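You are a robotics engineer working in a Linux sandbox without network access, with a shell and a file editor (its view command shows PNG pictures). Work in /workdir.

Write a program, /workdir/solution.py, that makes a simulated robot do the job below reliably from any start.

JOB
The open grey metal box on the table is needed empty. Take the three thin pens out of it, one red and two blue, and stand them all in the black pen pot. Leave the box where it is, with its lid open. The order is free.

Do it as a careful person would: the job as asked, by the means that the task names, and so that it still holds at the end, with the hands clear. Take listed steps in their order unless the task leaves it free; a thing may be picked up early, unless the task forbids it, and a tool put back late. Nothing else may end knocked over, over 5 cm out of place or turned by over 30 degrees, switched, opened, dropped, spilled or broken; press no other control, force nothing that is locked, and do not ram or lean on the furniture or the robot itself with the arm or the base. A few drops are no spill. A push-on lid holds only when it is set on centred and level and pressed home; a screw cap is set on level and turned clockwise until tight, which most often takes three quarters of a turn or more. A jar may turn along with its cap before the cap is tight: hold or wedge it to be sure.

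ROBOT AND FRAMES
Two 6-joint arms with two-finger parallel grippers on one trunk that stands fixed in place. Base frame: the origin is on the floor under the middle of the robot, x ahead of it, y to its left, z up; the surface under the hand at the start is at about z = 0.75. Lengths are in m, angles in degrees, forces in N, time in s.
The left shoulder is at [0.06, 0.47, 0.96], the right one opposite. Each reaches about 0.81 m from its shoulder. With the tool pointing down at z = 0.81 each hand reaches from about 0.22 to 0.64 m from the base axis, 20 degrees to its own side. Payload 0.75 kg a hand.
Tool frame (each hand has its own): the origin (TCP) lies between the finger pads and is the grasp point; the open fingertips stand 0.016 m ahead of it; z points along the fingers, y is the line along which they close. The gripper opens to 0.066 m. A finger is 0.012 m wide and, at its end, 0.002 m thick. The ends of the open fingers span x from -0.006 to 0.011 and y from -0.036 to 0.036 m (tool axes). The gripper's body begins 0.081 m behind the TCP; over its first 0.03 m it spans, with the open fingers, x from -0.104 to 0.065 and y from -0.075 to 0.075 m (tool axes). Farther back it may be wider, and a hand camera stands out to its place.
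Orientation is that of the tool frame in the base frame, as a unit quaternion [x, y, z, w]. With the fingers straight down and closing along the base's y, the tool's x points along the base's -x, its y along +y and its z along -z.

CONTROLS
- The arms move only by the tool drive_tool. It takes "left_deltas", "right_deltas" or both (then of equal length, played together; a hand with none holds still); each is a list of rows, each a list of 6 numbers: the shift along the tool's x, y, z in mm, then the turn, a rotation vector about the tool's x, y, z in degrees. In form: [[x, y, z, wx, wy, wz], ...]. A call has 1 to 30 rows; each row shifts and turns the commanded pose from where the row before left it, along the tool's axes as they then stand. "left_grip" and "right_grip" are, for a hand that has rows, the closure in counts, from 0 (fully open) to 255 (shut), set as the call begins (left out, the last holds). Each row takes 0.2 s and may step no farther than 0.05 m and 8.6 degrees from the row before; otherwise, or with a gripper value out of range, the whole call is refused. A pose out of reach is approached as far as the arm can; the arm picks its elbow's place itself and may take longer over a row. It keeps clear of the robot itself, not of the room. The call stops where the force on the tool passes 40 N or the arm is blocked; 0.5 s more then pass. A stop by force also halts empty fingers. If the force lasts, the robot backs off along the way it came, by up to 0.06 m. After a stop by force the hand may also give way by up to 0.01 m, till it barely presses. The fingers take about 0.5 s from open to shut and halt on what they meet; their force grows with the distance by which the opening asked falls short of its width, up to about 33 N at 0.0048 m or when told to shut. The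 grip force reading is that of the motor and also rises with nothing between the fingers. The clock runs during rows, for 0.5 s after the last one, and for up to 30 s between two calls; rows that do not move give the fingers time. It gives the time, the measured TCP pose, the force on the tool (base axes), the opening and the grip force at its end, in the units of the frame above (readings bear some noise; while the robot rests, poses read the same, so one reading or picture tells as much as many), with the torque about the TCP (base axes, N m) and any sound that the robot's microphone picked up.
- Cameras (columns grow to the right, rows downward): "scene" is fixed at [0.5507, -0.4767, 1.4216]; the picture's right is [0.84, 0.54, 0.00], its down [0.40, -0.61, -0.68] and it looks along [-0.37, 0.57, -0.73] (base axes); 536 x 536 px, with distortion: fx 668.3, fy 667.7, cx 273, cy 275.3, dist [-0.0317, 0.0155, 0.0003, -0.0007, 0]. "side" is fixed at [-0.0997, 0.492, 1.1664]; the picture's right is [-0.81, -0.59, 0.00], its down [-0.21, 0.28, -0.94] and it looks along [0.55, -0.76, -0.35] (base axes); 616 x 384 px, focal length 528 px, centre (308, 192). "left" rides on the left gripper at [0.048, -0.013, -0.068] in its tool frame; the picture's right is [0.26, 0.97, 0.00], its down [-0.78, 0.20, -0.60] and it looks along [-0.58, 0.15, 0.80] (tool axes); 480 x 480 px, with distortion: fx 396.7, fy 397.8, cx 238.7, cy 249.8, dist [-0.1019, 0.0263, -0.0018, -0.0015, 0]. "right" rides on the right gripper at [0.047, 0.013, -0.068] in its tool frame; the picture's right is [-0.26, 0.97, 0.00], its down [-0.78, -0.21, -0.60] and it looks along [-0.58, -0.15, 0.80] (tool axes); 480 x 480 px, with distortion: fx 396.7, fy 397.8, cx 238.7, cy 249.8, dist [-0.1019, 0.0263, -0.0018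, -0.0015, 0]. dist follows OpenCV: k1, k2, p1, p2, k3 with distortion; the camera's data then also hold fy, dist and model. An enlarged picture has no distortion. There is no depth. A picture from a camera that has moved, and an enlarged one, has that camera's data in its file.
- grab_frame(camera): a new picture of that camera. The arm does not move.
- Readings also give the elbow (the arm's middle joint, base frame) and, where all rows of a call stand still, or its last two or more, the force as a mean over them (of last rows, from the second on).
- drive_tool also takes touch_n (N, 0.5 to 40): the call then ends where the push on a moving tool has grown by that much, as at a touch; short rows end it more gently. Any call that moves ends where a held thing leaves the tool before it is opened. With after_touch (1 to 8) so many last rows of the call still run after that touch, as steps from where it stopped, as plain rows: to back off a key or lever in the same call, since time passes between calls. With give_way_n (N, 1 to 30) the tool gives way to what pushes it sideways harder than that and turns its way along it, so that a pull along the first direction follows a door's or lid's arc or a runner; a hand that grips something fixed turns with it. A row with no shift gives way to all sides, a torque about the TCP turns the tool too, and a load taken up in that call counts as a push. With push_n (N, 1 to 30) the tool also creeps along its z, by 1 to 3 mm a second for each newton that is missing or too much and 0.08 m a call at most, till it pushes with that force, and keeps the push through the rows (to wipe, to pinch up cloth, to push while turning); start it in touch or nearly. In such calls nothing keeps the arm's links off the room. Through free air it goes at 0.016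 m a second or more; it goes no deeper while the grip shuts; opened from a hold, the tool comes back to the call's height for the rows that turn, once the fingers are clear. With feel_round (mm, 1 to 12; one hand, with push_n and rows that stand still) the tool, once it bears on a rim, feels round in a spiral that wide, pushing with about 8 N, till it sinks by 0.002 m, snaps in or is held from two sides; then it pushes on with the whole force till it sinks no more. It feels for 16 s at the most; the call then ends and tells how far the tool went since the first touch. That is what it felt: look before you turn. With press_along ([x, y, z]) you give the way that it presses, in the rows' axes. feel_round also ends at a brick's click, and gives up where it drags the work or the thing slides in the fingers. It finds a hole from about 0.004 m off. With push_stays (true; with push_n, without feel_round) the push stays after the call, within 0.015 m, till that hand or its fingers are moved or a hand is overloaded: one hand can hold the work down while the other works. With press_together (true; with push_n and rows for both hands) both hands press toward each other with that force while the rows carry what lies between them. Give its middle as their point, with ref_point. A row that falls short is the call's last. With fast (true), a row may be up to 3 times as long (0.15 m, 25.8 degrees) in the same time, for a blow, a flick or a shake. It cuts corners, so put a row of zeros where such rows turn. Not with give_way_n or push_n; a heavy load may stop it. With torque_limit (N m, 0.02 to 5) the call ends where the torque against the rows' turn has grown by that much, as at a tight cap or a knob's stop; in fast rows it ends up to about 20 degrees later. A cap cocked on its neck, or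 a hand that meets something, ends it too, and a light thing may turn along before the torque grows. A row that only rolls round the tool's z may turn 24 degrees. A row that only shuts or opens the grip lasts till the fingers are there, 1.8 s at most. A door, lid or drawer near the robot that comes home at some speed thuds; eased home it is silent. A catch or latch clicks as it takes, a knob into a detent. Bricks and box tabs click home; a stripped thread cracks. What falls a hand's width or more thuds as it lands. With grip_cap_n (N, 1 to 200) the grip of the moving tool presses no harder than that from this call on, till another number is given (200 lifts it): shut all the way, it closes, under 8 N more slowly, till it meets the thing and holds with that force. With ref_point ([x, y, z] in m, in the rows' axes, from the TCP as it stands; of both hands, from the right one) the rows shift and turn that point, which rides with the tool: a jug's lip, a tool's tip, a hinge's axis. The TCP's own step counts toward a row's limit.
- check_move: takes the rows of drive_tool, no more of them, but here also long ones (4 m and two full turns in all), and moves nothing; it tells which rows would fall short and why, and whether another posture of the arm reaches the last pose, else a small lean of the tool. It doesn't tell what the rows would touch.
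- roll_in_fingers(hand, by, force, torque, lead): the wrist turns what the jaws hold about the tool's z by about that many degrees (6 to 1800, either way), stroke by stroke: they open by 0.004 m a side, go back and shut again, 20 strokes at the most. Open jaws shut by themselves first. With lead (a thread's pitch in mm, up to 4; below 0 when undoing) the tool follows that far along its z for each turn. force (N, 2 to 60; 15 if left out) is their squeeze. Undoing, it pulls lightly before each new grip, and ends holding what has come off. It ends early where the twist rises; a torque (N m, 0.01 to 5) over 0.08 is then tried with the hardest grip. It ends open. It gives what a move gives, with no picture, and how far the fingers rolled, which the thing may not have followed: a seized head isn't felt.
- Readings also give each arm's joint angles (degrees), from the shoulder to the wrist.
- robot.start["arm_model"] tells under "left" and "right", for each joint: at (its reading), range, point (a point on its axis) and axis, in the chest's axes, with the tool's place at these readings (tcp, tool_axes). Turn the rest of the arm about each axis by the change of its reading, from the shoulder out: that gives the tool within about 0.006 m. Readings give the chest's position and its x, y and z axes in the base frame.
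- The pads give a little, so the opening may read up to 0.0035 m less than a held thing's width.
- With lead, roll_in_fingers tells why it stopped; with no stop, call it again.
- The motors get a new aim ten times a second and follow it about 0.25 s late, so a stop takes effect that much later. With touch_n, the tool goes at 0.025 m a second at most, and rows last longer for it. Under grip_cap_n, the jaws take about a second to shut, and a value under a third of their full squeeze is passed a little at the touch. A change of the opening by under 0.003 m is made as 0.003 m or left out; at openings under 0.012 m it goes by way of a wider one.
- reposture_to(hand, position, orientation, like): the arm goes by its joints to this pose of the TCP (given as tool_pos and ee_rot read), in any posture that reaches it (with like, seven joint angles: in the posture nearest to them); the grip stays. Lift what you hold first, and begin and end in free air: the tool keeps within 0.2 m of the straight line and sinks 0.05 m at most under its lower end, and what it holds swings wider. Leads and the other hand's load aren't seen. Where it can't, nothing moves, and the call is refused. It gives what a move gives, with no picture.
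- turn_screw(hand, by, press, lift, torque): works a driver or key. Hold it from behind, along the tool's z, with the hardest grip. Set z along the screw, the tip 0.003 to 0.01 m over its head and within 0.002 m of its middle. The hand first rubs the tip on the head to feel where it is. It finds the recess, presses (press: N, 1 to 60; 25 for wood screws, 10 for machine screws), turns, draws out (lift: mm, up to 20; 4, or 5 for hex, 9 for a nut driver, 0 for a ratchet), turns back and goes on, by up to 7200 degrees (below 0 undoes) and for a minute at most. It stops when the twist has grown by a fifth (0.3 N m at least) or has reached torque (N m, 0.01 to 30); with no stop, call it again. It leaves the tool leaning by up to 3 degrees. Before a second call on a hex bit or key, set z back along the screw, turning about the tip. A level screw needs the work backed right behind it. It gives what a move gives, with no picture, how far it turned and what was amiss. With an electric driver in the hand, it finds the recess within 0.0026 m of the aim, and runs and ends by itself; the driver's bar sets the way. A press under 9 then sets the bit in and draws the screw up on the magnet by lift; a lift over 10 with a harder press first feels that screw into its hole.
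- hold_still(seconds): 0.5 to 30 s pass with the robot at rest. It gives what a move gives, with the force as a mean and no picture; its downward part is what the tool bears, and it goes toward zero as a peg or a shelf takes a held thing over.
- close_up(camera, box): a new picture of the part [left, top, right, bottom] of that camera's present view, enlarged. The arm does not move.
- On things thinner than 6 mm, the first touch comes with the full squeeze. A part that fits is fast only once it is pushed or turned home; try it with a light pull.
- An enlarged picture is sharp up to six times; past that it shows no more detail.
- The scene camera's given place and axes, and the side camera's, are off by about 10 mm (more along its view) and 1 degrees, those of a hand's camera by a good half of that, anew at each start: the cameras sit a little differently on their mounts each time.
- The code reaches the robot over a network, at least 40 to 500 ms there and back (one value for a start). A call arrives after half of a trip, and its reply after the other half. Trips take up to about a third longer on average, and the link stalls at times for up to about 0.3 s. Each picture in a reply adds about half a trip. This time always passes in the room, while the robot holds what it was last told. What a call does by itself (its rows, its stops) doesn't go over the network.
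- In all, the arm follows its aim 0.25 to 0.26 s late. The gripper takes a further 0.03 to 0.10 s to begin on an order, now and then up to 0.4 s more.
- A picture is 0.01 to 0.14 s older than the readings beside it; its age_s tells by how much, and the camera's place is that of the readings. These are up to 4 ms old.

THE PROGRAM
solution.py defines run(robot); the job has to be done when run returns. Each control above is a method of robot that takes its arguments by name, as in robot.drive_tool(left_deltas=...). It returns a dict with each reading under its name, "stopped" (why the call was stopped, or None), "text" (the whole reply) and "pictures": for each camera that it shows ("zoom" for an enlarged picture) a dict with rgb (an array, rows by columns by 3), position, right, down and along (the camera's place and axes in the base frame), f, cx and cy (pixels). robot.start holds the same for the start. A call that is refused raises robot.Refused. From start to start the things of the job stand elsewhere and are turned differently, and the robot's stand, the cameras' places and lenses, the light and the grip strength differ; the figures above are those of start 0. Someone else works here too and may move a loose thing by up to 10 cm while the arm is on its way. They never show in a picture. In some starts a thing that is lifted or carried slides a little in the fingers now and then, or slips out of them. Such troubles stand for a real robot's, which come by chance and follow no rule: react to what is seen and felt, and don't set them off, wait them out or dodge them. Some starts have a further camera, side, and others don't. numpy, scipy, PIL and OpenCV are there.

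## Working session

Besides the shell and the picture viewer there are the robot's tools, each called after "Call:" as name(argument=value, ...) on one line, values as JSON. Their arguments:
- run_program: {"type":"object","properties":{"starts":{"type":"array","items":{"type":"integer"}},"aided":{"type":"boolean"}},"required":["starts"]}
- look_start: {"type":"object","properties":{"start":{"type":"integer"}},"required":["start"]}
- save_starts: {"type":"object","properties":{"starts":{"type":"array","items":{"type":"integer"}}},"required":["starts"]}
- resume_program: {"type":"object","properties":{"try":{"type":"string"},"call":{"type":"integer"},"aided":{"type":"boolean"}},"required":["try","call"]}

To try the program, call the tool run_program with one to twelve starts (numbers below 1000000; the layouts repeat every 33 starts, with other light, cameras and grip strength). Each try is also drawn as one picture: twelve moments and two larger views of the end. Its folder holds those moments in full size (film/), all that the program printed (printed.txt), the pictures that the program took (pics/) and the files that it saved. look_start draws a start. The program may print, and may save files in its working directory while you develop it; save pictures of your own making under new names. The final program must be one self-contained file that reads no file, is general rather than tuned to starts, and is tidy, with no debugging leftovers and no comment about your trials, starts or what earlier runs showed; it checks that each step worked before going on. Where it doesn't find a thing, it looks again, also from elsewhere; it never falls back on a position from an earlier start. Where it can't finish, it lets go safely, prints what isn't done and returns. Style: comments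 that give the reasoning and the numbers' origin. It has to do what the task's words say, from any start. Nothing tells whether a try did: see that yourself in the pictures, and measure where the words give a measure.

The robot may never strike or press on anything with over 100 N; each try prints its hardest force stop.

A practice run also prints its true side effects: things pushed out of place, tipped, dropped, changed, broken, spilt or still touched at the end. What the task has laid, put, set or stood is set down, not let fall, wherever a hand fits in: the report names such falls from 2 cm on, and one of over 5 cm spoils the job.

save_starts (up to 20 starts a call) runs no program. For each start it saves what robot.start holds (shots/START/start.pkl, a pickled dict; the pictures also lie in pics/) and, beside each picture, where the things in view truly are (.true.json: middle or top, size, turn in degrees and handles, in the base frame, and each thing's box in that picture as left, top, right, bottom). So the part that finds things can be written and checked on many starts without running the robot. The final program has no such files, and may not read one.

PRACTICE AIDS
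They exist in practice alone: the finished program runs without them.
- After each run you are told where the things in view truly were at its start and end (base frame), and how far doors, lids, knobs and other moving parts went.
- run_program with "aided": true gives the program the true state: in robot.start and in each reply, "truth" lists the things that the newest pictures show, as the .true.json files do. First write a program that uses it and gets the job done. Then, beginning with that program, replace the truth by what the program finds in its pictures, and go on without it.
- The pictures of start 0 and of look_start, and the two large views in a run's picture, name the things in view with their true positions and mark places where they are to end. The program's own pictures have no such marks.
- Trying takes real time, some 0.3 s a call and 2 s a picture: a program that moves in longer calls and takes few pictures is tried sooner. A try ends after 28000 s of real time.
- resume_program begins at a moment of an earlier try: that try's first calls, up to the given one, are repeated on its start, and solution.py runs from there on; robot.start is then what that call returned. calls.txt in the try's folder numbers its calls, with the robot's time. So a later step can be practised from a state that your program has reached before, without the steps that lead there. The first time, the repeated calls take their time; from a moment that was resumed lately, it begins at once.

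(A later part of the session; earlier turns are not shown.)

```bash
cd /workdir && cat dev/build.sh && wc -l dev/src/* && cat dev/src/a_head.py dev/src/b_vision.py
```

```text
#!/bin/sh
cd /workdir
if [ "$1" = final ]; then cat dev/src/[a-e]_*.py > solution.py; else cat dev/src/[a-e]_*.py dev/src/z_dev.py > solution.py; fi
python -m py_compile solution.py && wc -l solution.py
  112 dev/src/a_head.py
  342 dev/src/b_vision.py
  138 dev/src/c_arm.py
  288 dev/src/d_plan.py
  617 dev/src/e_job.py
   84 dev/src/z_dev.py
 1581 total
"""Move the three pens from the open box into the pen pot.

Lengths are in metres and angles in radians. A pose is six numbers: x, y, z, roll,
pitch, yaw. Sizes of things were measured in calibrated pictures of them; where they
stand is always found anew.
"""
import copy
import itertools
from collections import Counter, namedtuple

import cv2
import numpy as np
from scipy.ndimage import map_coordinates
from scipy.spatial.transform import Rotation

DEG = np.pi / 180
X, Y, Z = np.eye(3)
TABLE = 0.75

# The box: its origin is on the table under its middle, its x points at the hinge.
BOX_HALF = np.array([0.085, 0.125])
BOX_RIM, BOX_FLOOR, BOX_WALL = 0.053, 0.004, 0.003
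HINGE = np.array([0.085, 0.0, BOX_RIM])
LID_UP = np.array([np.sin(15 * DEG), 0.0, np.cos(15 * DEG)])  # it stands open by 105 deg
LID_BACK = np.cross(Y, LID_UP)
LID_LENGTH, LID_DEPTH, LID_HANDLE = 0.171, 0.025, 0.012

# The pot: its origin is on the table under its middle.
POT_RADIUS, POT_WALL, POT_RIM, POT_FLOOR = 0.040, 0.003, 0.098, 0.004

# A pen: its origin is its middle, its x points at the tip. Marks are places along x.
PEN_RADIUS, PEN_HALF = 0.005, 0.071
BARREL_START, RING, BARREL_END, GRIP_END = -0.061, -0.012, 0.0199, 0.052
PEN_CORNERS = np.array(list(itertools.product((-1, 1), repeat=3))) * [PEN_HALF, PEN_RADIUS, PEN_RADIUS]
PENS = Counter(red=1, blue=2)


def unit(v):
    return v / np.linalg.norm(v, axis=-1, keepdims=True)


def turn(axis, angle):
    """Rotation matrices about an axis, for one angle or an array of them."""
    angle = np.asarray(angle, float)[..., None, None]
    cross = np.cross(np.eye(3), axis)
    return np.eye(3) + np.sin(angle) * cross + (1 - np.cos(angle)) * (cross @ cross)


def axes_of(pose):
    return turn(Z, pose[..., 5]) @ turn(Y, pose[..., 4]) @ turn(X, pose[..., 3])


def frame(position, axes):
    """Homogeneous transforms from positions and rotation matrices."""
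    result = np.zeros(np.broadcast_shapes(np.shape(position)[:-1], np.shape(axes)[:-2]) + (4, 4))
    result[..., :3, :3], result[..., :3, 3], result[..., 3, 3] = axes, position, 1
    return result


def frame_of(pose):
    return frame(pose[..., :3], axes_of(pose))


def shifted(frames, shift):
    return frame(frames[..., :3, 3] + shift, frames[..., :3, :3])


def backed_off(tools, distance):
    return shifted(tools, -distance * tools[..., :3, 2])


def are_near(one, other, distance, angle):
    between = np.linalg.inv(one) @ other
    return np.linalg.norm(between[:3, 3]) < distance and Rotation.from_matrix(between[:3, :3]).magnitude() < angle


def carried(frames, points):
    return points @ frames[..., :3, :3].swapaxes(-1, -2) + frames[..., None, :3, 3]


def to_world(pose, points):
    return pose[:3] + points @ axes_of(pose).T


def to_local(pose, points):
    return (points - pose[:3]) @ axes_of(pose)


def block_distance(*spans):
    """Signed distance from a block, given (coordinate, low, high) for each of its axes."""
    excess = [np.maximum(low - value, value - high) for value, low, high in spans]
    return np.sqrt(sum(np.maximum(each, 0) ** 2 for each in excess)) + np.minimum(np.max(excess, 0), 0)


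def box_distance(points):
    """Signed distance from the box's walls and lid, for points in the box's frame."""
    x, y, z = np.moveaxis(points, -1, 0)
    outside = np.maximum(abs(x) - BOX_HALF[0], abs(y) - BOX_HALF[1])
    walls = block_distance((outside, -BOX_WALL, 0), (z, -1, BOX_RIM))
    lid = block_distance((points @ LID_BACK - HINGE @ LID_BACK, 0, LID_DEPTH), (y, -BOX_HALF[1], BOX_HALF[1]),
                         (points @ LID_UP - HINGE @ LID_UP, 0, LID_LENGTH + LID_HANDLE))
    return np.minimum(walls, lid)


def pot_distance(points):
    x, y, z = np.moveaxis(points, -1, 0)
    return block_distance((np.hypot(x, y), POT_RADIUS - POT_WALL, POT_RADIUS), (z, -1, POT_RIM))


def pen_distance(points):
    x, y, z = np.moveaxis(points, -1, 0)
    return np.sqrt(np.maximum(abs(x) - PEN_HALF, 0) ** 2 + y * y + z * z) - PEN_RADIUS


# ---------------------------------------------------------------------------- seeing

class Belief:
    """Joint Gaussian estimate of the poses of things and of the errors of cameras."""

    def __init__(self):
        self.slots, self.mean, self.cov = {}, np.zeros(0), np.zeros((0, 0))

    def __contains__(self, name):
        return name in self.slots

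    def __getitem__(self, name):
        return self.mean[self.slots[name]]

    def start(self, name, mean, sigma):
        """Set a pose anew, independent of all others."""
        if name not in self:
            self.slots[name] = len(self.mean) + np.arange(6)
            self.mean, self.cov = np.pad(self.mean, (0, 6)), np.pad(self.cov, (0, 6))
        self.fade(name, 0.0, sigma)
        self.mean[self.slots[name]] = mean

    def fade(self, name, keep, sigma):
        """Keep only a share of what is known of an error whose whole spread is sigma."""
        slot = self.slots[name]
        self.mean[slot] *= keep
        self.cov[slot] *= keep
        self.cov[:, slot] *= keep
        self.cov[slot, slot] += (1 - keep ** 2) * np.square(sigma)

    def loosen(self, name, sigma):
        """Allow for a shift since the last look."""
        self.cov[self.slots[name], self.slots[name]] += np.square(sigma)

    def pair(self, camera, thing):
        index = np.r_[self.slots[camera], self.slots[thing]]
        return index, self.mean[index], self.cov[np.ix_(index, index)]

    def absorb(self, camera, thing, match):
        """Take over a fit of one camera and one thing; all else follows by correlation."""
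        index, mean, cov = self.pair(camera, thing)
        gain = np.linalg.solve(cov, self.cov[index]).T
        self.mean = self.mean + gain @ (match.mean - mean)
        self.cov = self.cov + gain @ (match.cov - cov) @ gain.T


# Each kind of edge: the channel it shows in, whether it is a line rather than a step down,
# and the response that counts as a clear one (a few times that of grain and wood).
EDGES = {
    'dark step': ('dark', False, 0.05),
    'dark line': ('dark', True, 0.03),
    'light line': ('light', True, 0.012),
    'grey step': ('grey', False, 0.04),
    'red step': ('red', False, 0.04),
    'blue step': ('blue', False, 0.04),
    'red gap': ('not red', True, 0.03),
    'blue gap': ('not blue', True, 0.03),
}


class View:
    """An undistorted picture. Its camera's error turns about the pivot."""

    def __init__(self, picture, camera, eye, axes, pivot):
        self.camera, self.eye, self.axes, self.pivot = camera, eye, axes, pivot
        self.lens = np.array([[picture['f'], 0, picture['cx']],
                              [0, picture.get('fy', picture['f']), picture['cy']], [0, 0, 1]])
        rgb = np.asarray(picture['rgb'], np.float32)
        self.rgb = cv2.undistort(rgb, self.lens, np.array(picture.get('dist', np.zeros(5)), float))
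        self.open = np.pad(np.ones(np.array(rgb.shape[:2]) - 8, np.uint8), 4)
        self.cache = {}
        red, green, blue = self.rgb.transpose(2, 0, 1)
        # Ratios do not change with light and shade; the added counts quieten dark grain.
        self.channels = {
            'dark': -np.log(self.rgb.mean(2) + 10),
            'light': np.log(blue + 10),  # the wood is dark in blue, the box's rim is not
            'grey': np.log((blue + 10) / (red + 10)),
            'red': (red - green) / (red + green + 20),
            'blue': (blue - red) / (blue + red + 20),
        }
        for colour in PENS:
            self.channels['not ' + colour] = -self.channels[colour]

    def within(self, base):
        """The same view, with its camera's place given in another frame."""
        view, back = copy.copy(self), np.linalg.inv(base)
        view.eye, view.pivot = carried(back, np.array([self.eye, self.pivot]))
        view.axes = back[:3, :3] @ self.axes
        return view

    def true_pose(self, error):
        rotation = axes_of(error)
        return self.pivot + error[..., :3] + rotation @ (self.eye - self.pivot), rotation @ self.axes

    def pixels(self, state, points):
        """Project a thing's points. A state is the camera's error, then the thing's pose."""
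        eye, axes = self.true_pose(state[..., :6])
        lens = axes @ self.lens.T
        seen = points @ (axes_of(state[..., 6:]).swapaxes(-1, -2) @ lens) \
            + (state[..., 6:9] - eye)[..., None, :] @ lens
        return seen[..., :2] / np.maximum(seen[..., 2:], 1e-3)

    def coloured(self, colour):
        # Barrels read 0.25 and more, table and box 0.14 at most.
        return (cv2.GaussianBlur(self.channels[colour], (0, 0), 0.7) > 0.2) * self.open

    def cover(self, pixels, margin=5):
        """Leave out the part of the picture within and just round these pixels."""
        hull = cv2.convexHull(np.clip(pixels, -3000, 3000).astype(np.int32))
        cv2.fillConvexPoly(self.open, hull, 0)
        cv2.polylines(self.open, [hull], True, 0, 2 * margin + 1)

    def slopes(self, kind, blur):
        """Derivatives of an edge's channel, scaled so that 1 is a clear edge."""
        if (kind, blur) not in self.cache:
            channel, is_line, clear = EDGES[kind]
            dy, dx = np.gradient(cv2.GaussianBlur(self.channels[channel], (0, 0), blur) / clear)
            (dxy, dxx), dyy = np.gradient(dx), np.gradient(dy, axis=0)
            self.cache[kind, blur] = np.array([dxx, dxy, dyy]) * blur ** 2 if is_line else np.array([dx, dy]) * blur
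        return self.cache[kind, blur]

    def nearby(self, kind, blur, reach):
        """The clearest edge within reach of each second pixel, for 16 headings."""
        if (kind, blur, 0) not in self.cache:
            layers = (support(response(self.slopes(kind, blur), np.cos(angle), np.sin(angle))) * self.open
                      for angle in np.arange(16, dtype=np.float32) * np.float32(np.pi / 8))
            self.cache[kind, blur, 0] = [cv2.dilate(layer, np.ones((2, 2)))[::2, ::2].copy() for layer in layers]
        size = 2 * round(reach / 2) + 1
        return np.array([cv2.dilate(layer, np.ones((size, size))) for layer in self.cache[kind, blur, 0]])


def lookup(image, pixels, order=0):
    return map_coordinates(image, [pixels[..., 1], pixels[..., 0]], order=order)


def response(slopes, nx, ny):
    """How strongly an edge with this normal shows, less what shows across it."""
    if len(slopes) == 2:
        dx, dy = slopes
        return -(nx * dx + ny * dy) - abs(nx * dy - ny * dx)
    dxx, dxy, dyy = slopes
    bend = nx * nx * dxx + 2 * nx * ny * dxy + ny * ny * dyy
    return -bend - abs(dxx + dyy - bend)


def support(strength):
    return np.tanh(np.maximum(strength, 0))


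class Outline:
    """Sample points on a thing's edges, in its own frame, as they show from an eye."""

    def __init__(self, eye, detail=0.001):
        self.eye, self.detail, self.kinds = eye, detail, np.zeros(0, str)
        self.points, self.along = np.zeros((0, 3)), np.zeros((0, 3))

    def add(self, kind, points, along, outward):
        # Directions are stored so that the outside lies to their right in the picture.
        side = np.sign((np.cross(points - self.eye, along) * outward).sum(-1, keepdims=True) + 1e-12)
        self.points = np.r_[self.points, points]
        self.along = np.r_[self.along, side * along]
        self.kinds = np.r_[self.kinds, [kind] * len(points)]

    def line(self, kind, start, end, count, outward):
        self.add(kind, np.linspace(start, end, count), unit(end - start), outward)

    def without(self, hidden):
        self.points, self.along, self.kinds = self.points[~hidden], self.along[~hidden], self.kinds[~hidden]
        return self


# The share tells how much of what should show was found; the score also grows with its amount.
Match = namedtuple('Match', 'score share mean cov')


class Matcher:
    """Lays a thing's outline on a view, starting from a Gaussian guess of the state.

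    States are handled as draws: departures from the guess in units of its spread.
    """

    def __init__(self, view, shape, mean, cov):
        self.view, self.shape, self.mean, self.root = view, shape, mean, np.linalg.cholesky(cov)
        self.trace(np.zeros(12))
        pixel = np.linalg.norm(self.outline.eye) / view.lens[0, 0]
        self.blur = float(np.clip(round(2 * self.outline.detail / pixel) / 2, 1, 4))

    def best(self, samples):
        """Score random states on widened edges, then draw the best ones onto the edges."""
        draws = [np.zeros(12)]
        if len(self.outline.points):
            draws += list(self.search(samples)[:20:4])
        return max(map(self.refine, draws), key=lambda match: match.score)

    def trace(self, draw):
        state = self.mean + self.root @ draw
        self.outline = self.shape(to_local(state[6:], self.view.true_pose(state[:6])[0]), state[6:])

    def pixels(self, draws, ahead=0.0):
        return self.view.pixels(self.mean + draws @ self.root.T,
                                self.outline.points + ahead * self.outline.along)

    def place(self, draws):
        at = self.pixels(draws)
        step = self.pixels(draws, 1e-4) - at
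        return at, unit(np.stack([-step[..., 1], step[..., 0]], -1) + 1e-12)

    def motion(self, draw):
        return (self.pixels(draw + 1e-3 * np.eye(12)) - self.pixels(draw)) / 1e-3

    def score(self, found, at, draws):
        # Neighbouring points are far from independent, so each counts for half only.
        return 0.5 * ((found - 0.3) * lookup(self.view.open, at)).sum(-1) - 0.5 * (draws ** 2).sum(-1)

    def search(self, samples):
        kinds, blur = self.outline.kinds, self.blur
        # Only those directions of the state are searched that shift the outline visibly.
        motion = self.motion(np.zeros(12)).reshape(12, -1)
        variance, directions = np.linalg.eigh(motion @ motion.T / len(kinds))
        spread = np.sqrt(np.maximum(variance, 1e-9))
        random, draws = np.random.default_rng(0), np.zeros((1, 12))
        for count, scatter, width in ((samples, np.inf, 4.0), (2000, 4, 2.4), (1000, 2, 1.2)):
            size = np.minimum(1.4, scatter * blur / spread) * (spread > blur)
            draws = np.resize(draws[:40], (count, 12)) + (random.normal(size=(count, 12)) * size) @ directions.T
            at, normal = self.place(draws)
            heading = np.round(np.arctan2(normal[..., 1], normal[..., 0]) * 8 / np.pi) % 16
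            found = np.zeros(heading.shape)
            for kind in set(kinds):
                chosen = kinds == kind
                found[:, chosen] = map_coordinates(
                    self.view.nearby(kind, blur, width * blur),
                    [heading[:, chosen], at[:, chosen, 1] / 2, at[:, chosen, 0] / 2], order=0)
            draws = draws[np.argsort(-self.score(found, at, draws))]
        return draws

    def measure(self, draw, reach):
        """For each point: its pixel and normal, how far off its edge lies, and how clear that is."""
        at, normal = self.place(draw)
        offsets = np.linspace(-reach, reach, 25)
        probes = at[:, None] + offsets[:, None] * normal[:, None]
        strength = np.zeros(probes.shape[:2])
        for kind in set(self.outline.kinds):
            chosen = self.outline.kinds == kind
            slopes = [lookup(layer, probes[chosen], 1) for layer in self.view.slopes(kind, self.blur)]
            strength[chosen] = response(slopes, normal[chosen, :1], normal[chosen, 1:])
        peaks = (strength > np.roll(strength, 1, 1)) & (strength >= np.roll(strength, -1, 1))
        peaks[:, [0, -1]] = False
        merit = peaks * lookup(self.view.open, probes) * support(strength / 2) * np.exp(-(offsets / reach) ** 2)
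        best = merit.argmax(1)
        return at, normal, offsets[best], support(strength[np.arange(len(at)), best]) * merit.any(1)

    def refine(self, draw):
        self.trace(draw)
        for reach in np.array([5, 4, 3, 2, 1.5]) * self.blur:
            _, normal, offset, found = self.measure(draw, reach)
            jacobian = (self.motion(draw) * normal).sum(-1).T
            step = np.zeros(12)
            for _ in range(4):  # Cauchy weights keep stray edges from pulling the fit
                weight = found ** 2 / (self.blur ** 2 + 3 * (offset - jacobian @ step) ** 2)
                information = jacobian.T @ (weight[:, None] * jacobian) + np.eye(12)
                step = np.linalg.solve(information, jacobian.T @ (weight * offset) - draw)
            draw = draw + step
        at, _, _, found = self.measure(draw, 1.2 * self.blur)
        return Match(self.score(found, at, draw), found.sum() / max(lookup(self.view.open, at).sum(), 1),
                     self.mean + self.root @ draw, self.root @ np.linalg.solve(information, self.root.T))


def behind_box(points, eye):
    """Which points the box hides from the eye, both given in the box's frame."""
    steps = np.arange(0.008, 0.25, 0.003)
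    rays = points[:, None] + unit(eye - points)[:, None] * steps[:, None]
    return ((box_distance(rays) < 0.0005) & (steps < np.linalg.norm(eye - points, axis=1)[:, None])).any(1)


def finger_edges(gap, side):
    """A finger's two tip corners and the directions in which its edges run back (tool axes)."""
    return (np.array([0.0096, side * (gap / 2 + 0.0002), 0.0170]), np.array([0.187, side * 0.478, -1]),
            np.array([-0.0005, side * (gap / 2 - 0.0001), 0.0161]), np.array([-0.369, side * 0.104, -1]))


def finger_outline(eye, gap):
    outline = Outline(eye)
    for side in (1, -1):
        front, front_edge, back, back_edge = finger_edges(gap, side)
        outline.line('dark step', front + 0.002 * front_edge, front + 0.03 * front_edge, 14, X + side * Y)
        outline.line('dark step', back + 0.002 * back_edge, back + 0.04 * back_edge, 14, -X - side * Y)
        outline.line('dark step', 0.85 * front + 0.15 * back, 0.15 * front + 0.85 * back, 10, Z)
    return outline


def box_outline(eye):
    outline = Outline(eye)
    for out, run in ((X, Y), (-X, Y), (Y, X), (-Y, X)):
        far, half = abs(out[:2]) @ BOX_HALF, run * (run[:2] @ BOX_HALF - 0.014)  # corners are round
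        count = round(np.linalg.norm(half) / 0.005)
        outside = eye @ out > far
        edges = [('light line', far - 0.0025, BOX_RIM), ('grey step', far - 0.0013, 0.005 if outside else BOX_RIM)]
        if not outside:
            edges.append(('light line', far - 0.008, 0.0078))  # the glint where floor meets wall
        for kind, offset, height in edges:
            middle = out * offset + Z * height
            outline.line(kind, middle - half, middle + half, count, out - Z * outside)
    for out in (Y, -Y):
        foot = HINGE + out * BOX_HALF[1]
        ends = 0.014 * LID_UP, (LID_LENGTH - 0.014) * LID_UP
        outline.line('light line', *(foot - 0.002 * out + end for end in ends), 10, out)
        foot = foot - 0.0015 * out + LID_BACK * (LID_DEPTH - 0.005) * (eye @ out > BOX_HALF[1])
        outline.line('grey step', *(foot + end for end in ends), 10, out)
    return outline.without(behind_box(outline.points, eye))


def pot_outline(eye):
    outline = Outline(eye, detail=0.002)  # blurs the mesh, and makes a line of the rim's band
    out = turn(Z, np.arange(48) * 2 * np.pi / 48) @ X
    along = np.cross(Z, out)
    outline.add('dark line', out * (POT_RADIUS - 0.0008) + Z * (POT_RIM - 0.0043), along, out)
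    # The foot is a solid band: its outline runs below on the near side and above on the far one.
    height = np.where(out @ eye < POT_RADIUS, 0.0096, 0.001)
    outline.add('dark step', out * POT_RADIUS + Z * height[:, None], along, out)
    for side in (1, -1):
        out = turn(Z, side * np.arccos(min(POT_RADIUS / np.hypot(*eye[:2]), 1))) @ unit(eye * [1, 1, 0])
        flank = out * (POT_RADIUS - 0.0008)
        outline.line('dark step', flank + 0.02 * Z, flank + 0.08 * Z, int(10 * unit(eye) @ unit(eye * [1, 1, 0])) + 1, out)
    return outline


def pen_outline(eye, colour):
    outline = Outline(eye)
    facing = unit(eye * [0, 1, 1])
    across = np.cross(X, facing)
    for out in (across, -across):
        edge = out * PEN_RADIUS * 0.97
        outline.line(colour + ' step', edge + X * (BARREL_START + 0.008), edge + X * (BARREL_END - 0.003), 16, out)
        outline.line('dark step', edge + X * (BARREL_END + 0.005), edge + X * (GRIP_END - 0.005), 7, out)
    # Only the marks across the pen tell how far along it lies, so they get many points.
    angle = np.linspace(-0.5, 0.5, 7)[:, None]
    arc = PEN_RADIUS * (facing * np.cos(angle) + across * np.sin(angle))
    for kind, place in ((colour + ' step', BARREL_END), (colour + ' gap', RING), ('dark step', GRIP_END)):
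        outline.add(kind, arc + X * place, np.cross(X, unit(arc)), X)
    return outline
```

```bash
cd /workdir && cat dev/src/c_arm.py dev/src/d_plan.py
```

```text
# ---------------------------------------------------------------------------- moving

class Trouble(Exception):
    """A step did not work; the job goes on from a fresh look at the table."""


# Links as in arm_model, with the arm straight up. Joints: waist, shoulder, elbow, roll, pitch, roll.
UPPER_ARM, FOREARM, WRIST_TO_TCP = np.array([0.0596, 0.0, 0.3]), 0.3, 0.2
# Inside the joints' ranges, and away from a straight wrist (where the rolls whirl) and
# a straight elbow (where joint friction reads as a force of 40 N and stops the arm).
JOINT_LOW = np.array([-120, -100, 40, -170, 10, -172]) * DEG
JOINT_HIGH = np.array([120, 66, 170, 170, 123, 172]) * DEG
# How far the command has to lead each joint to overcome its friction, going down and going up.
# These are typical values; each move corrects them.
FRICTION_LEAD = np.array([[-0.3, -1.8, -0.8, -0.5, -0.5, -0.5], [0.3, 0.9, 0.8, 0.5, 0.5, 0.5]]) * DEG
FULL_GAP = 0.066
# A pen weighs 0.1 N. Only the fingertips get round it, and a hard squeeze there can shoot it out.
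GRIP_FORCE = 10


class Arm:
    """One arm, steered joint by joint through Cartesian rows. All poses here are as read."""

    def __init__(self, robot, side):
        self.robot, self.side = robot, side
        start = robot.start
        self.shoulder = np.add(start['chest position'], start['arm_model'][side]['point'][1])
        self.leads, self.lead = FRICTION_LEAD.copy(), np.zeros(6)
        self.read(start)
        self.command = self.tool

    def read(self, reply):
        self.tool = frame(np.array(reply[self.side + '_tool_pos']),
                          Rotation.from_quat(reply[self.side + '_ee_rot']).as_matrix())
        self.joints = self.inverse(self.tool)
        self.gap = reply[self.side + '_finger_gap']

    def forward(self, joints):
        """The tool's frames and the elbow's places."""
        waist, shoulder, elbow, roll, pitch, spin = np.moveaxis(joints, -1, 0)
        upper = turn(Z, waist) @ turn(Y, shoulder)
        lower = upper @ turn(Y, elbow)
        axes = lower @ turn(Z, roll) @ turn(Y, pitch) @ turn(Z, spin)
        bend = self.shoulder + upper @ UPPER_ARM
        return frame(bend + FOREARM * lower[..., 2] + WRIST_TO_TCP * axes[..., 2], axes), bend

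    def inverse(self, tools):
        """Joint angles, elbow up. Out of reach, the elbow's angle goes on falling below its range."""
        x, y, z = np.moveaxis(tools[..., :3, 3] - WRIST_TO_TCP * tools[..., :3, 2] - self.shoulder, -1, 0)
        upper, kink = np.linalg.norm(UPPER_ARM), np.arctan2(UPPER_ARM[0], UPPER_ARM[2])
        cosine = (x * x + y * y + z * z - upper ** 2 - FOREARM ** 2) / (2 * upper * FOREARM)
        bend = np.arccos(np.clip(cosine, -1, 1)) - np.maximum(cosine - 1, 0)
        waist = np.arctan2(y, x)
        shoulder = np.arctan2(np.hypot(x, y), z) - kink \
            - np.arctan2(FOREARM * np.sin(bend), upper + FOREARM * np.cos(bend))
        wrist = turn(Y, -shoulder - bend - kink) @ turn(Z, -waist) @ tools[..., :3, :3]
        return np.stack([waist, shoulder, bend + kink, np.arctan2(wrist[..., 1, 2], wrist[..., 0, 2]),
                         np.arccos(np.clip(wrist[..., 2, 2], -1, 1)),
                         np.arctan2(wrist[..., 2, 1], -wrist[..., 2, 0])], -1)

    def follow(self, path, step=0.025, pressing=False):
        """Go through these joint angles. Returns why the robot stopped early, or None."""
        rows, last, run = [], self.joints, np.zeros(6)
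        for goal in path:
            change = goal - last
            run = np.where(run * change < 0, 0, run) + change  # since the joint last turned round
            self.lead = np.select([run < -0.15 * DEG, run > 0.15 * DEG], self.leads, self.lead)
            rows += self.rows_to(self.forward(goal + self.lead)[0], step)
            last = goal
        stopped = self.drive(rows + [[0] * 6])  # the last row lets the soft joints come to rest
        if not stopped and not pressing:
            # A joint that was still sliding at the end shows its present friction.
            self.lead = self.inverse(self.command) - self.joints
            sliding = np.array([run < -1.5 * DEG, run > 1.5 * DEG])
            self.leads = np.where(sliding, FRICTION_LEAD * np.clip(self.lead / FRICTION_LEAD, 0, 3), self.leads)
        return stopped

    def rows_to(self, tool, step):
        """Equal rows from the commanded pose to a new one, well within a row's 8.6 deg."""
        shift = tool[:3, 3] - self.command[:3, 3]
        twist = Rotation.from_matrix(self.command[:3, :3].T @ tool[:3, :3]).as_rotvec()
        count = int(max(np.linalg.norm(shift) / step, np.linalg.norm(twist) / (8 * DEG))) + 1
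        rows = []
        for index in range(count):
            axes = self.command[:3, :3] @ Rotation.from_rotvec(twist * index / count).as_matrix()
            rows.append(np.r_[shift @ axes * 1000 / count, twist / DEG / count].tolist())
        self.command = tool
        return rows

    def drive(self, rows, **options):
        for first in range(0, len(rows), 30):
            reply = self.robot.drive_tool(**{self.side + '_deltas': rows[first:first + 30]}, **options)
            self.read(reply)
            if reply['stopped']:
                self.command, self.lead = self.tool, np.zeros(6)
                return reply['stopped']
        return None

    def set_gap(self, gap):
        # Six still rows cover the fingers' 1 s and their late start.
        self.drive([[0] * 6] * 6, grip_cap_n=GRIP_FORCE, **{self.side + '_grip': round(255 * (1 - gap / FULL_GAP))})


def joint_margin(joints):
    return np.minimum(joints - JOINT_LOW, JOINT_HIGH - joints).min(-1)


def hand_spheres(gap):
    """Centres (tool axes) and radii that cover the hand, with room for errors of aim."""
    spheres = []
    for side in (1, -1):
        front, front_edge, back, back_edge = finger_edges(gap, side)
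        for length in (0.0, 0.012, 0.024, 0.036, 0.05, 0.065):
            outer = side * (gap / 2 + 0.002 + min(0.4 * length, 0.019))
            for x, _, z in (front + length * front_edge, back + length * back_edge):
                spheres.append([x, outer, z, 0.003 + 0.05 * length])
    spheres += [[0, y, -0.10, 0.04] for y in (-0.045, 0, 0.045)]  # the fingers' rail
    spheres += [[0.052, 0, -0.085, 0.03], [0, 0, -0.15, 0.05], [0, 0, -0.2, 0.05]]  # camera, motor, wrist
    spheres += [[-0.082, 0, z, 0.042] for z in (-0.105, -0.125)]  # the housing at the hand's back
    return np.array(spheres)


def pen_spheres():
    return np.array([[x, 0, 0, PEN_RADIUS] for x in np.linspace(-PEN_HALF, PEN_HALF, 13)])


def hold_frame(tilt, place):
    """The frame of a pen in the tool's, when taken off a flat surface at this place along it.

    The tool leans by the tilt toward the pen's tip, and its lowest corner touches the surface.
    """
    axes = turn(Y, tilt - np.pi)
    along, up = axes[..., 0], axes[..., 2]
    front, _, back, _ = finger_edges(0.0, 0)
    height = np.minimum(up @ front, up @ back) + PEN_RADIUS
    return frame(up * height[..., None] + along * (along @ (front + back) / 2 - place)[..., None], axes)


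# ---------------------------------------------------------------------------- planning

IMPOSSIBLE = 100.0
PICK_GAP, RELEASE_GAP = 0.032, 0.024  # a pen is 0.010 thick; the rest is room for errors of aim
PICK_LOOKS = (0.13, 0.06)  # from nearer, the box's wall hides the pen
LIFT = 0.08  # clears the box's rim by 3 cm
HOVER = 0.055  # the tip's height over the pot's rim: a pen upright in the pot stands out by 0.046
REST_LEAN = 35 * DEG  # of a pen that reaches from the pot's wall to the opposite rim
RETREAT = 0.11  # from here the hand's camera sees the whole pot between the open fingers
# The table may stand in a corner. Its walls are no nearer than the ends of the robot's platform
# and the table's depth, and things may stand along the one at the back, a 0.12 m basket among them.
WALL_Y, WALL_X, CLUTTER_X, CLUTTER_TOP = 0.61, 0.80, 0.55, TABLE + 0.13

# The tool's tilt toward the pen's tip, the place along the pen, and the tool's lean sideways.
GRASP_RANGE = np.array([[0 * DEG, -0.050, -18 * DEG], [35 * DEG, -0.005, 18 * DEG]])
# A pen that is only to be laid elsewhere may be taken in more ways.
ANY_GRASP = np.array([[-35 * DEG, -0.055, -30 * DEG], [40 * DEG, 0.045, 30 * DEG]])
# The hand's bearing from the pot, the pen's lean away from the hand and sideways, and the tip's place.
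STAND_RANGE = np.array([[-1.7 * np.pi, 0 * DEG, -25 * DEG, -0.026, -0.026],
                        [1.7 * np.pi, 28 * DEG, 25 * DEG, 0.026, 0.026]])


def optimise(cost, bounds, count=2000):
    """Minimise a cost of many candidates at once by narrowing random search."""
    random = np.random.default_rng(0)
    low, high = np.array(bounds)
    candidates = random.uniform(low, high, (2 * count, len(low)))
    for scatter in (0.15, 0.1, 0.06, 0.03, 0.015):
        best = candidates[np.argsort(cost(candidates))[:20]]
        noise = random.normal(size=(count // 2, len(low))) * scatter * (high - low)
        candidates = np.r_[best, np.clip(np.resize(best, noise.shape) + noise, low, high)]
    costs = cost(candidates)
    return candidates[costs.argmin()], costs.min()


def strain(room, ample):
    """Cost of having little room: 0 if it is ample, 1 if there is none, impossible below that."""
    return np.maximum(1 - room / ample, 0) ** 2 + IMPOSSIBLE * (room < 0)


def surface_tool(pen, hold, lean):
    """The tool's frame at a pen that lies on a surface."""
    return pen @ frame(np.zeros(3), turn(X, lean)) @ np.linalg.inv(hold)


def way_out(tool):
    """Tool frames that lead away from a pen stood in the pot, rising so that the fingers do not drag the rim."""
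    return [shifted(backed_off(tool, distance), 0.015 * Z) for distance in (0.01, RETREAT)]


def leaning_pen(bearing, lean):
    """The frame (from the pot's origin) of a pen that leans toward a bearing, across the pot's middle."""
    axes = turn(Z, bearing) @ turn(Y, np.pi / 2 + lean)
    return frame((POT_RIM + POT_FLOOR) / 2 * Z - (PEN_HALF - (POT_RIM - POT_FLOOR) / 2 / np.cos(lean))[..., None] * axes[..., 0], axes)


class Planner:
    """Chooses poses that the arms reach with room to spare. All poses here are true ones."""

    def __init__(self, belief):
        self.belief = belief
        self.lying = {}  # name in the belief: colour
        self.standing = []  # colour and frame (from the pot's origin) of each pen put into the pot
        self.seen_in_pot = Counter()  # the colours that showed there at the last look
        self.blocked = []  # bearings from which the hand did not get a pen down into the pot

    def missing(self):
        return PENS - self.seen_in_pot

    def room(self, points, radii):
        """The least distance of spheres from the box, the pot, the robot's platform and clutter."""
        x, y, z = np.moveaxis(points, -1, 0)
        distances = [block_distance((x, -1, 0.19), (z, -1, 0.835)), WALL_Y - abs(y), WALL_X - x]
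        if 'box' in self.belief and 'pot' in self.belief:
            in_box, from_pot = to_local(self.belief['box'], points), points - self.belief['pot'][:3]
            # Where the box, the pot or a pen was seen, and just round it, there is no clutter.
            free = [block_distance((x, CLUTTER_X, 9), (z, -1, CLUTTER_TOP)),
                    (BOX_HALF + 0.03 - abs(in_box[..., :2])).min(-1), 0.08 - np.hypot(from_pot[..., 0], from_pot[..., 1])]
            free += [0.07 - np.hypot(x - self.belief[name][0], y - self.belief[name][1]) for name in self.lying]
            distances += [box_distance(in_box), pot_distance(from_pot), np.max(free, 0)]
        else:
            distances.append(z - (TABLE + 0.24))  # as tall as the lid, wherever that may be
        return (np.min(distances, 0) - radii).min(-1)

    def arm_room(self, arm, joints, spheres):
        tools, elbows = arm.forward(joints)
        points = carried(tools, spheres[:, :3])
        wrists = backed_off(tools, WRIST_TO_TCP)[..., :3, 3]
        forearm = np.stack([share * elbows + (1 - share) * wrists for share in (0.2, 0.4)], -2)
        over_table = (points[..., 2] - spheres[:, 3] - TABLE)[..., spheres[:, 2] < -0.06].min(-1)
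        return np.min([self.room(points, spheres[:, 3]), self.room(forearm, 0.05), over_table], 0)

    def room_from_pens(self, spheres, frames, pens):
        room = np.ones(frames.shape[:-2])
        for pen in pens:
            points = carried(np.linalg.inv(pen) @ frames, spheres[:, :3])
            room = np.minimum(room, (pen_distance(points) - spheres[:, 3]).min(-1))
        return room

    def standing_frames(self):
        return [shifted(pen, self.belief['pot'][:3]) for _, pen in self.standing]

    def lying_frames(self, but=None):
        return [frame_of(self.belief[name]) for name in self.lying if name != but]

    def over_box(self, points, margin=0.0):
        return (abs(to_local(self.belief['box'], points)[..., :2]) < BOX_HALF + margin).all(-1)

    def rest_height(self, points):
        """The height of a pen's axis when it lies at these places: in the box or on the table."""
        return TABLE + PEN_RADIUS + BOX_FLOOR * self.over_box(points)

    def overhang(self, pens):
        """Cost of carrying a pen in front of box and pot, where there may be no table under it."""
        front = min(self.belief['box'][0] - BOX_HALF[0], self.belief['pot'][0] - POT_RADIUS)
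        return np.maximum(front + 0.02 - pens[..., 0, 3], 0) / 0.1

    def course_cost(self, arm, tools, gap, ample):
        """Cost of going straight from each of these tool frames (first axis) to the next."""
        joints = arm.inverse(tools)
        whirl = abs(np.diff(joints, axis=0)).max((0, -1), initial=0)  # a roll would pass its stop
        # Some degrees are kept in hand, since the true pose differs from the reading.
        return (strain(joint_margin(joints).min(0) - 4 * DEG, 14 * DEG) + IMPOSSIBLE * (whirl > 90 * DEG)
                + strain(self.arm_room(arm, joints, hand_spheres(gap)).min(0), ample))

    def surface_cost(self, arm, pen, hold, lean, others):
        """Cost of taking a pen from a surface, or of laying it there."""
        tool = surface_tool(pen, hold, lean)
        tools = np.array([backed_off(tool, PICK_LOOKS[0]), backed_off(tool, 0.03), tool, shifted(tool, LIFT * Z)])
        return (self.course_cost(arm, tools, PICK_GAP, 0.008)
                + np.minimum(strain(self.room_from_pens(hand_spheres(PICK_GAP), tool, others) + 0.004, 0.012), 3)
                + 0.5 * (lean / (15 * DEG)) ** 2)  # leaning lifts one finger off the surface

    def grasp_cost(self, arm, name, grasp):
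        return self.surface_cost(arm, frame_of(self.belief[name]), hold_frame(grasp[..., 0], grasp[..., 1]),
                                 grasp[..., 2], self.lying_frames(name))

    def stand_pen(self, stand):
        """The frame of a pen that stands on the pot's floor."""
        bearing, away, sideways, x, y = np.moveaxis(stand, -1, 0)
        axes = turn(Z, bearing) @ turn(X, sideways) @ turn(Y, np.pi / 2 - away)
        tip = self.belief['pot'][:3] + np.stack([x, y, np.full_like(x, POT_FLOOR)], -1)
        return frame(tip - PEN_HALF * axes[..., 0], axes)

    def stand_tools(self, hold, stand):
        """Tool frames over the pot and at the end of the way in."""
        pen = self.stand_pen(stand)
        tool = pen @ np.linalg.inv(hold)
        tip, rim = carried(pen, PEN_HALF * X[None])[..., 0, :], self.belief['pot'][:3] + POT_RIM * Z
        # The tip starts halfway between the pot's middle and its own place, so as to miss the rim.
        return shifted(tool, (rim - tip) * [0.5, 0.5, 1] + HOVER * Z), tool

    def stand_cost(self, arm, hold, stand):
        (hover, tool), others = self.stand_tools(hold, stand), self.standing_frames()
        way_in = np.array([share * hover + (1 - share) * tool for share in (0.8, 0.6, 0.4, 0.2, 0)]) @ hold
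        pen, hand = pen_spheres(), hand_spheres(RELEASE_GAP)
        raised, far = way_out(tool)
        near = np.array([tool, raised, backed_off(raised, 0.025)])
        # Other pens give way to the held one, but a finger on a pen's end would lever it out.
        return (self.course_cost(arm, np.array([hover, tool, far]), RELEASE_GAP, 0.014)
                + strain(self.room(carried(way_in, pen[:, :3]), PEN_RADIUS).min(0) - 0.003, 0.012)
                + 8 * np.maximum(1 - self.room_from_pens(hand, near, others).min(0) / 0.012, 0) ** 2
                + np.maximum(1 - self.room_from_pens(pen, way_in, others).min(0) / 0.010, 0) ** 2
                # A pen that leans falls on to the rim's far side, out of the way of the next one.
                + strain(stand[..., 1], 20 * DEG)
                + sum(3 * np.maximum(np.cos(stand[..., 0] - bearing), 0) ** 8 for bearing in self.blocked))

    def laid_pen(self, lay):
        place = np.stack([lay[..., 0], lay[..., 1], np.zeros_like(lay[..., 0])], -1)
        return frame(place + Z * self.rest_height(place)[..., None], turn(Z, lay[..., 2]))

    def lay_range(self):
        """Place and heading of a pen that is laid down, and the leans of the laying and the taking tool.

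        Within the rectangle round box and pot there is sure to be table.
        """
        box, pot = self.belief['box'][:2], self.belief['pot'][:2]
        low, high = np.minimum(box - BOX_HALF, pot - POT_RADIUS), np.maximum(box + BOX_HALF, pot + POT_RADIUS)
        return np.array([[*low + 0.03, -np.pi / 2, -18 * DEG, -15 * DEG],
                         [*high - 0.03, np.pi / 2, 18 * DEG, 15 * DEG]])

    def takers(self, arms):
        """For each arm its best hold for standing a pen in the pot, and what that costs."""
        plans = [optimise(lambda each: self.stand_cost(arm, hold_frame(each[:, 0], each[:, 1]), each[:, 2:]),
                          np.c_[GRASP_RANGE[:, :2], STAND_RANGE]) for arm in arms]
        return [(arm, hold_frame(*best[:2]), cost) for arm, (best, cost) in zip(arms, plans)]

    def lay_cost(self, arm, hold, lay, takers, others):
        """Cost of laying a pen down, and of taking it anew with a hold that suits the pot."""
        pen, spheres = self.laid_pen(lay), pen_spheres()
        then = [self.surface_cost(taker, pen, new_hold, lay[:, 4], others) + cost for taker, new_hold, cost in takers]
        return (self.surface_cost(arm, pen, hold, lay[:, 3], others) + np.min(then or [0], 0)
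                + strain(self.room(carried(pen, spheres[:, :3]), PEN_RADIUS) - 0.01, 0.02)
                + strain(self.room_from_pens(spheres, pen, others) - 0.02, 0.02))

    def plan_pick(self, arm, name, takers=None):
        """The best grasp for standing the pen in the pot or, given takers, for laying it in their reach."""
        def cost(each):
            hold, rest = hold_frame(each[:, 0], each[:, 1]), each[:, 3:]
            return self.grasp_cost(arm, name, each) + (
                self.lay_cost(arm, hold, rest, takers, self.lying_frames(name)) if takers else self.stand_cost(arm, hold, rest))

        best, least = optimise(cost, np.c_[ANY_GRASP, self.lay_range()] if takers else np.c_[GRASP_RANGE, STAND_RANGE])
        return best[:3], least

    def plan_stand(self, arm, hold, near=None):
        """The best way to stand a held pen in the pot; near an earlier one, if that is given."""
        bounds = STAND_RANGE.copy()
        if near is not None:
            bounds[:, 0] = near[0] - 15 * DEG, near[0] + 15 * DEG
        return optimise(lambda each: self.stand_cost(arm, hold, each), bounds)

    def looking(self, arm, target, aim):
        """Tool frames from which the hand's camera has a point between the open fingers.

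        An aim is the camera's place and the hand's turn about the line of sight.
        """
        eye, sight = aim[..., :3], unit(np.array([-0.45, 0, 1]))
        x, y, z = np.moveaxis(target - eye, -1, 0)
        pitch = np.arctan2(np.hypot(x, y), z) - np.arctan2(sight[0], sight[2])
        axes = turn(Z, np.arctan2(y, x)) @ turn(Y, pitch) @ turn(sight, aim[..., 3])
        return frame(eye - axes @ arm.eye, axes)

    def plan_view(self, arm, target):
        """A tool frame from which the hand's camera looks steeply down on a point."""
        def cost(aims):
            tools, offset = self.looking(arm, target, aims), aims[:, :3] - target
            return (self.course_cost(arm, tools[None], FULL_GAP, 0.05) - 3 * unit(offset)[:, 2] + 3 * offset[:, 2]
                    + 0.1 * np.linalg.norm(arm.inverse(tools) - arm.joints, axis=-1))

        best, least = optimise(cost, np.c_[target + [[-0.25, -0.25, 0.28], [0.25, 0.25, 0.45]], [-np.pi, np.pi]], 500)
        return self.looking(arm, target, best), least

    def plan_park(self, arm, target, eye):
        """A high tool frame on the arm's own side, looking at a point and least blocking a fixed eye."""
        sights = unit(np.array(list(itertools.product((0.3, 0.45, 0.6), np.linspace(-0.35, 0.35, 8), [TABLE]))) - eye)

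        def cost(aims):
            tools = self.looking(arm, target, aims)
            joints, places = arm.inverse(tools), tools[:, :3, 3]
            chain = [places, backed_off(tools, WRIST_TO_TCP)[:, :3, 3], arm.forward(joints)[1], arm.shoulder + 0 * places]
            points = np.concatenate([np.linspace(a, b, 4) for a, b in zip(chain, chain[1:])]) - eye
            misses = np.linalg.norm(np.cross(points[:, :, None], sights), axis=-1).min(0)
            return (self.course_cost(arm, tools[None], FULL_GAP, 0.03) + np.maximum(1 - misses / 0.12, 0).mean(-1)
                    + np.maximum(1 - np.linalg.norm(points, axis=-1).min(0) / 0.2, 0) + 0.1 * abs(aims[:, 3])
                    + np.maximum(0.4 - abs(places[:, 1]), 0) * 5)  # leaves the table to the other arm

        side = np.sign(arm.shoulder[1])
        bounds = np.sort([[0.2, side * 0.35, 1.1, -1.5], [0.42, side * 0.5, 1.2, 1.5]], 0)
        return self.looking(arm, target, optimise(cost, bounds, 300)[0])

    def plan_route(self, arm, goal, hold):
        """Joint angles from here to a goal, by way of two raised poses, wide of everything."""
        ends, spheres = np.array([arm.joints, goal]), hand_spheres(arm.gap)
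        if hold is not None:
            spheres = np.r_[spheres, np.c_[carried(hold, pen_spheres()[::3, :3]), [0.01] * 5]]

        def room_at(joints):
            tools = arm.forward(joints)[0]
            return np.min([self.arm_room(arm, joints, spheres), tools[..., 2, 3] - TABLE - 0.05,
                           self.room_from_pens(spheres, tools, self.standing_frames())], 0)

        # The ends are given, so only less room than there is at the ends counts against a route.
        least_room = min(room_at(ends).min() - 0.004, 0.012)

        def corners(each):
            ways = [arm.inverse(shifted(arm.forward(end)[0], each[..., 3 * i:3 * i + 3])) for i, end in enumerate(ends)]
            return np.array([ends[0] + 0 * ways[0], *ways, ends[1] + 0 * ways[0]])

        def cost(each):
            stops = corners(each)
            path = np.concatenate([np.linspace(a, b, n) for a, b, n in zip(stops, stops[1:], (4, 16, 4))])
            tools, room = arm.forward(path)[0], room_at(path)
            total = (10 * strain(room - least_room, 0.03).mean(0) + IMPOSSIBLE * (room.min(0) < least_room)
                     + IMPOSSIBLE * (joint_margin(stops[1:3]).min(0) < joint_margin(ends).min().clip(max=0))
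                     + np.linalg.norm(np.diff(stops, axis=0), axis=-1).sum(0)
                     + 3 * np.linalg.norm(np.diff(tools[..., :3, 3], axis=0), axis=-1).sum(0))
            return total if hold is None else total + 3 * self.overhang(tools @ hold).max(0)

        best, least = optimise(cost, [[-0.1, -0.1, 0] * 2, [0.1, 0.1, 0.2] * 2], 160)
        if least >= IMPOSSIBLE:
            raise Trouble('there is no clear way for the arm')
        stops = corners(best)
        # Steps of at most 4 deg a joint keep the tool's straight rows close to this path.
        return np.concatenate([np.linspace(a, b, int(abs(b - a).max() / (4 * DEG)) + 2)[1:]
                               for a, b in zip(stops, stops[1:])])
```

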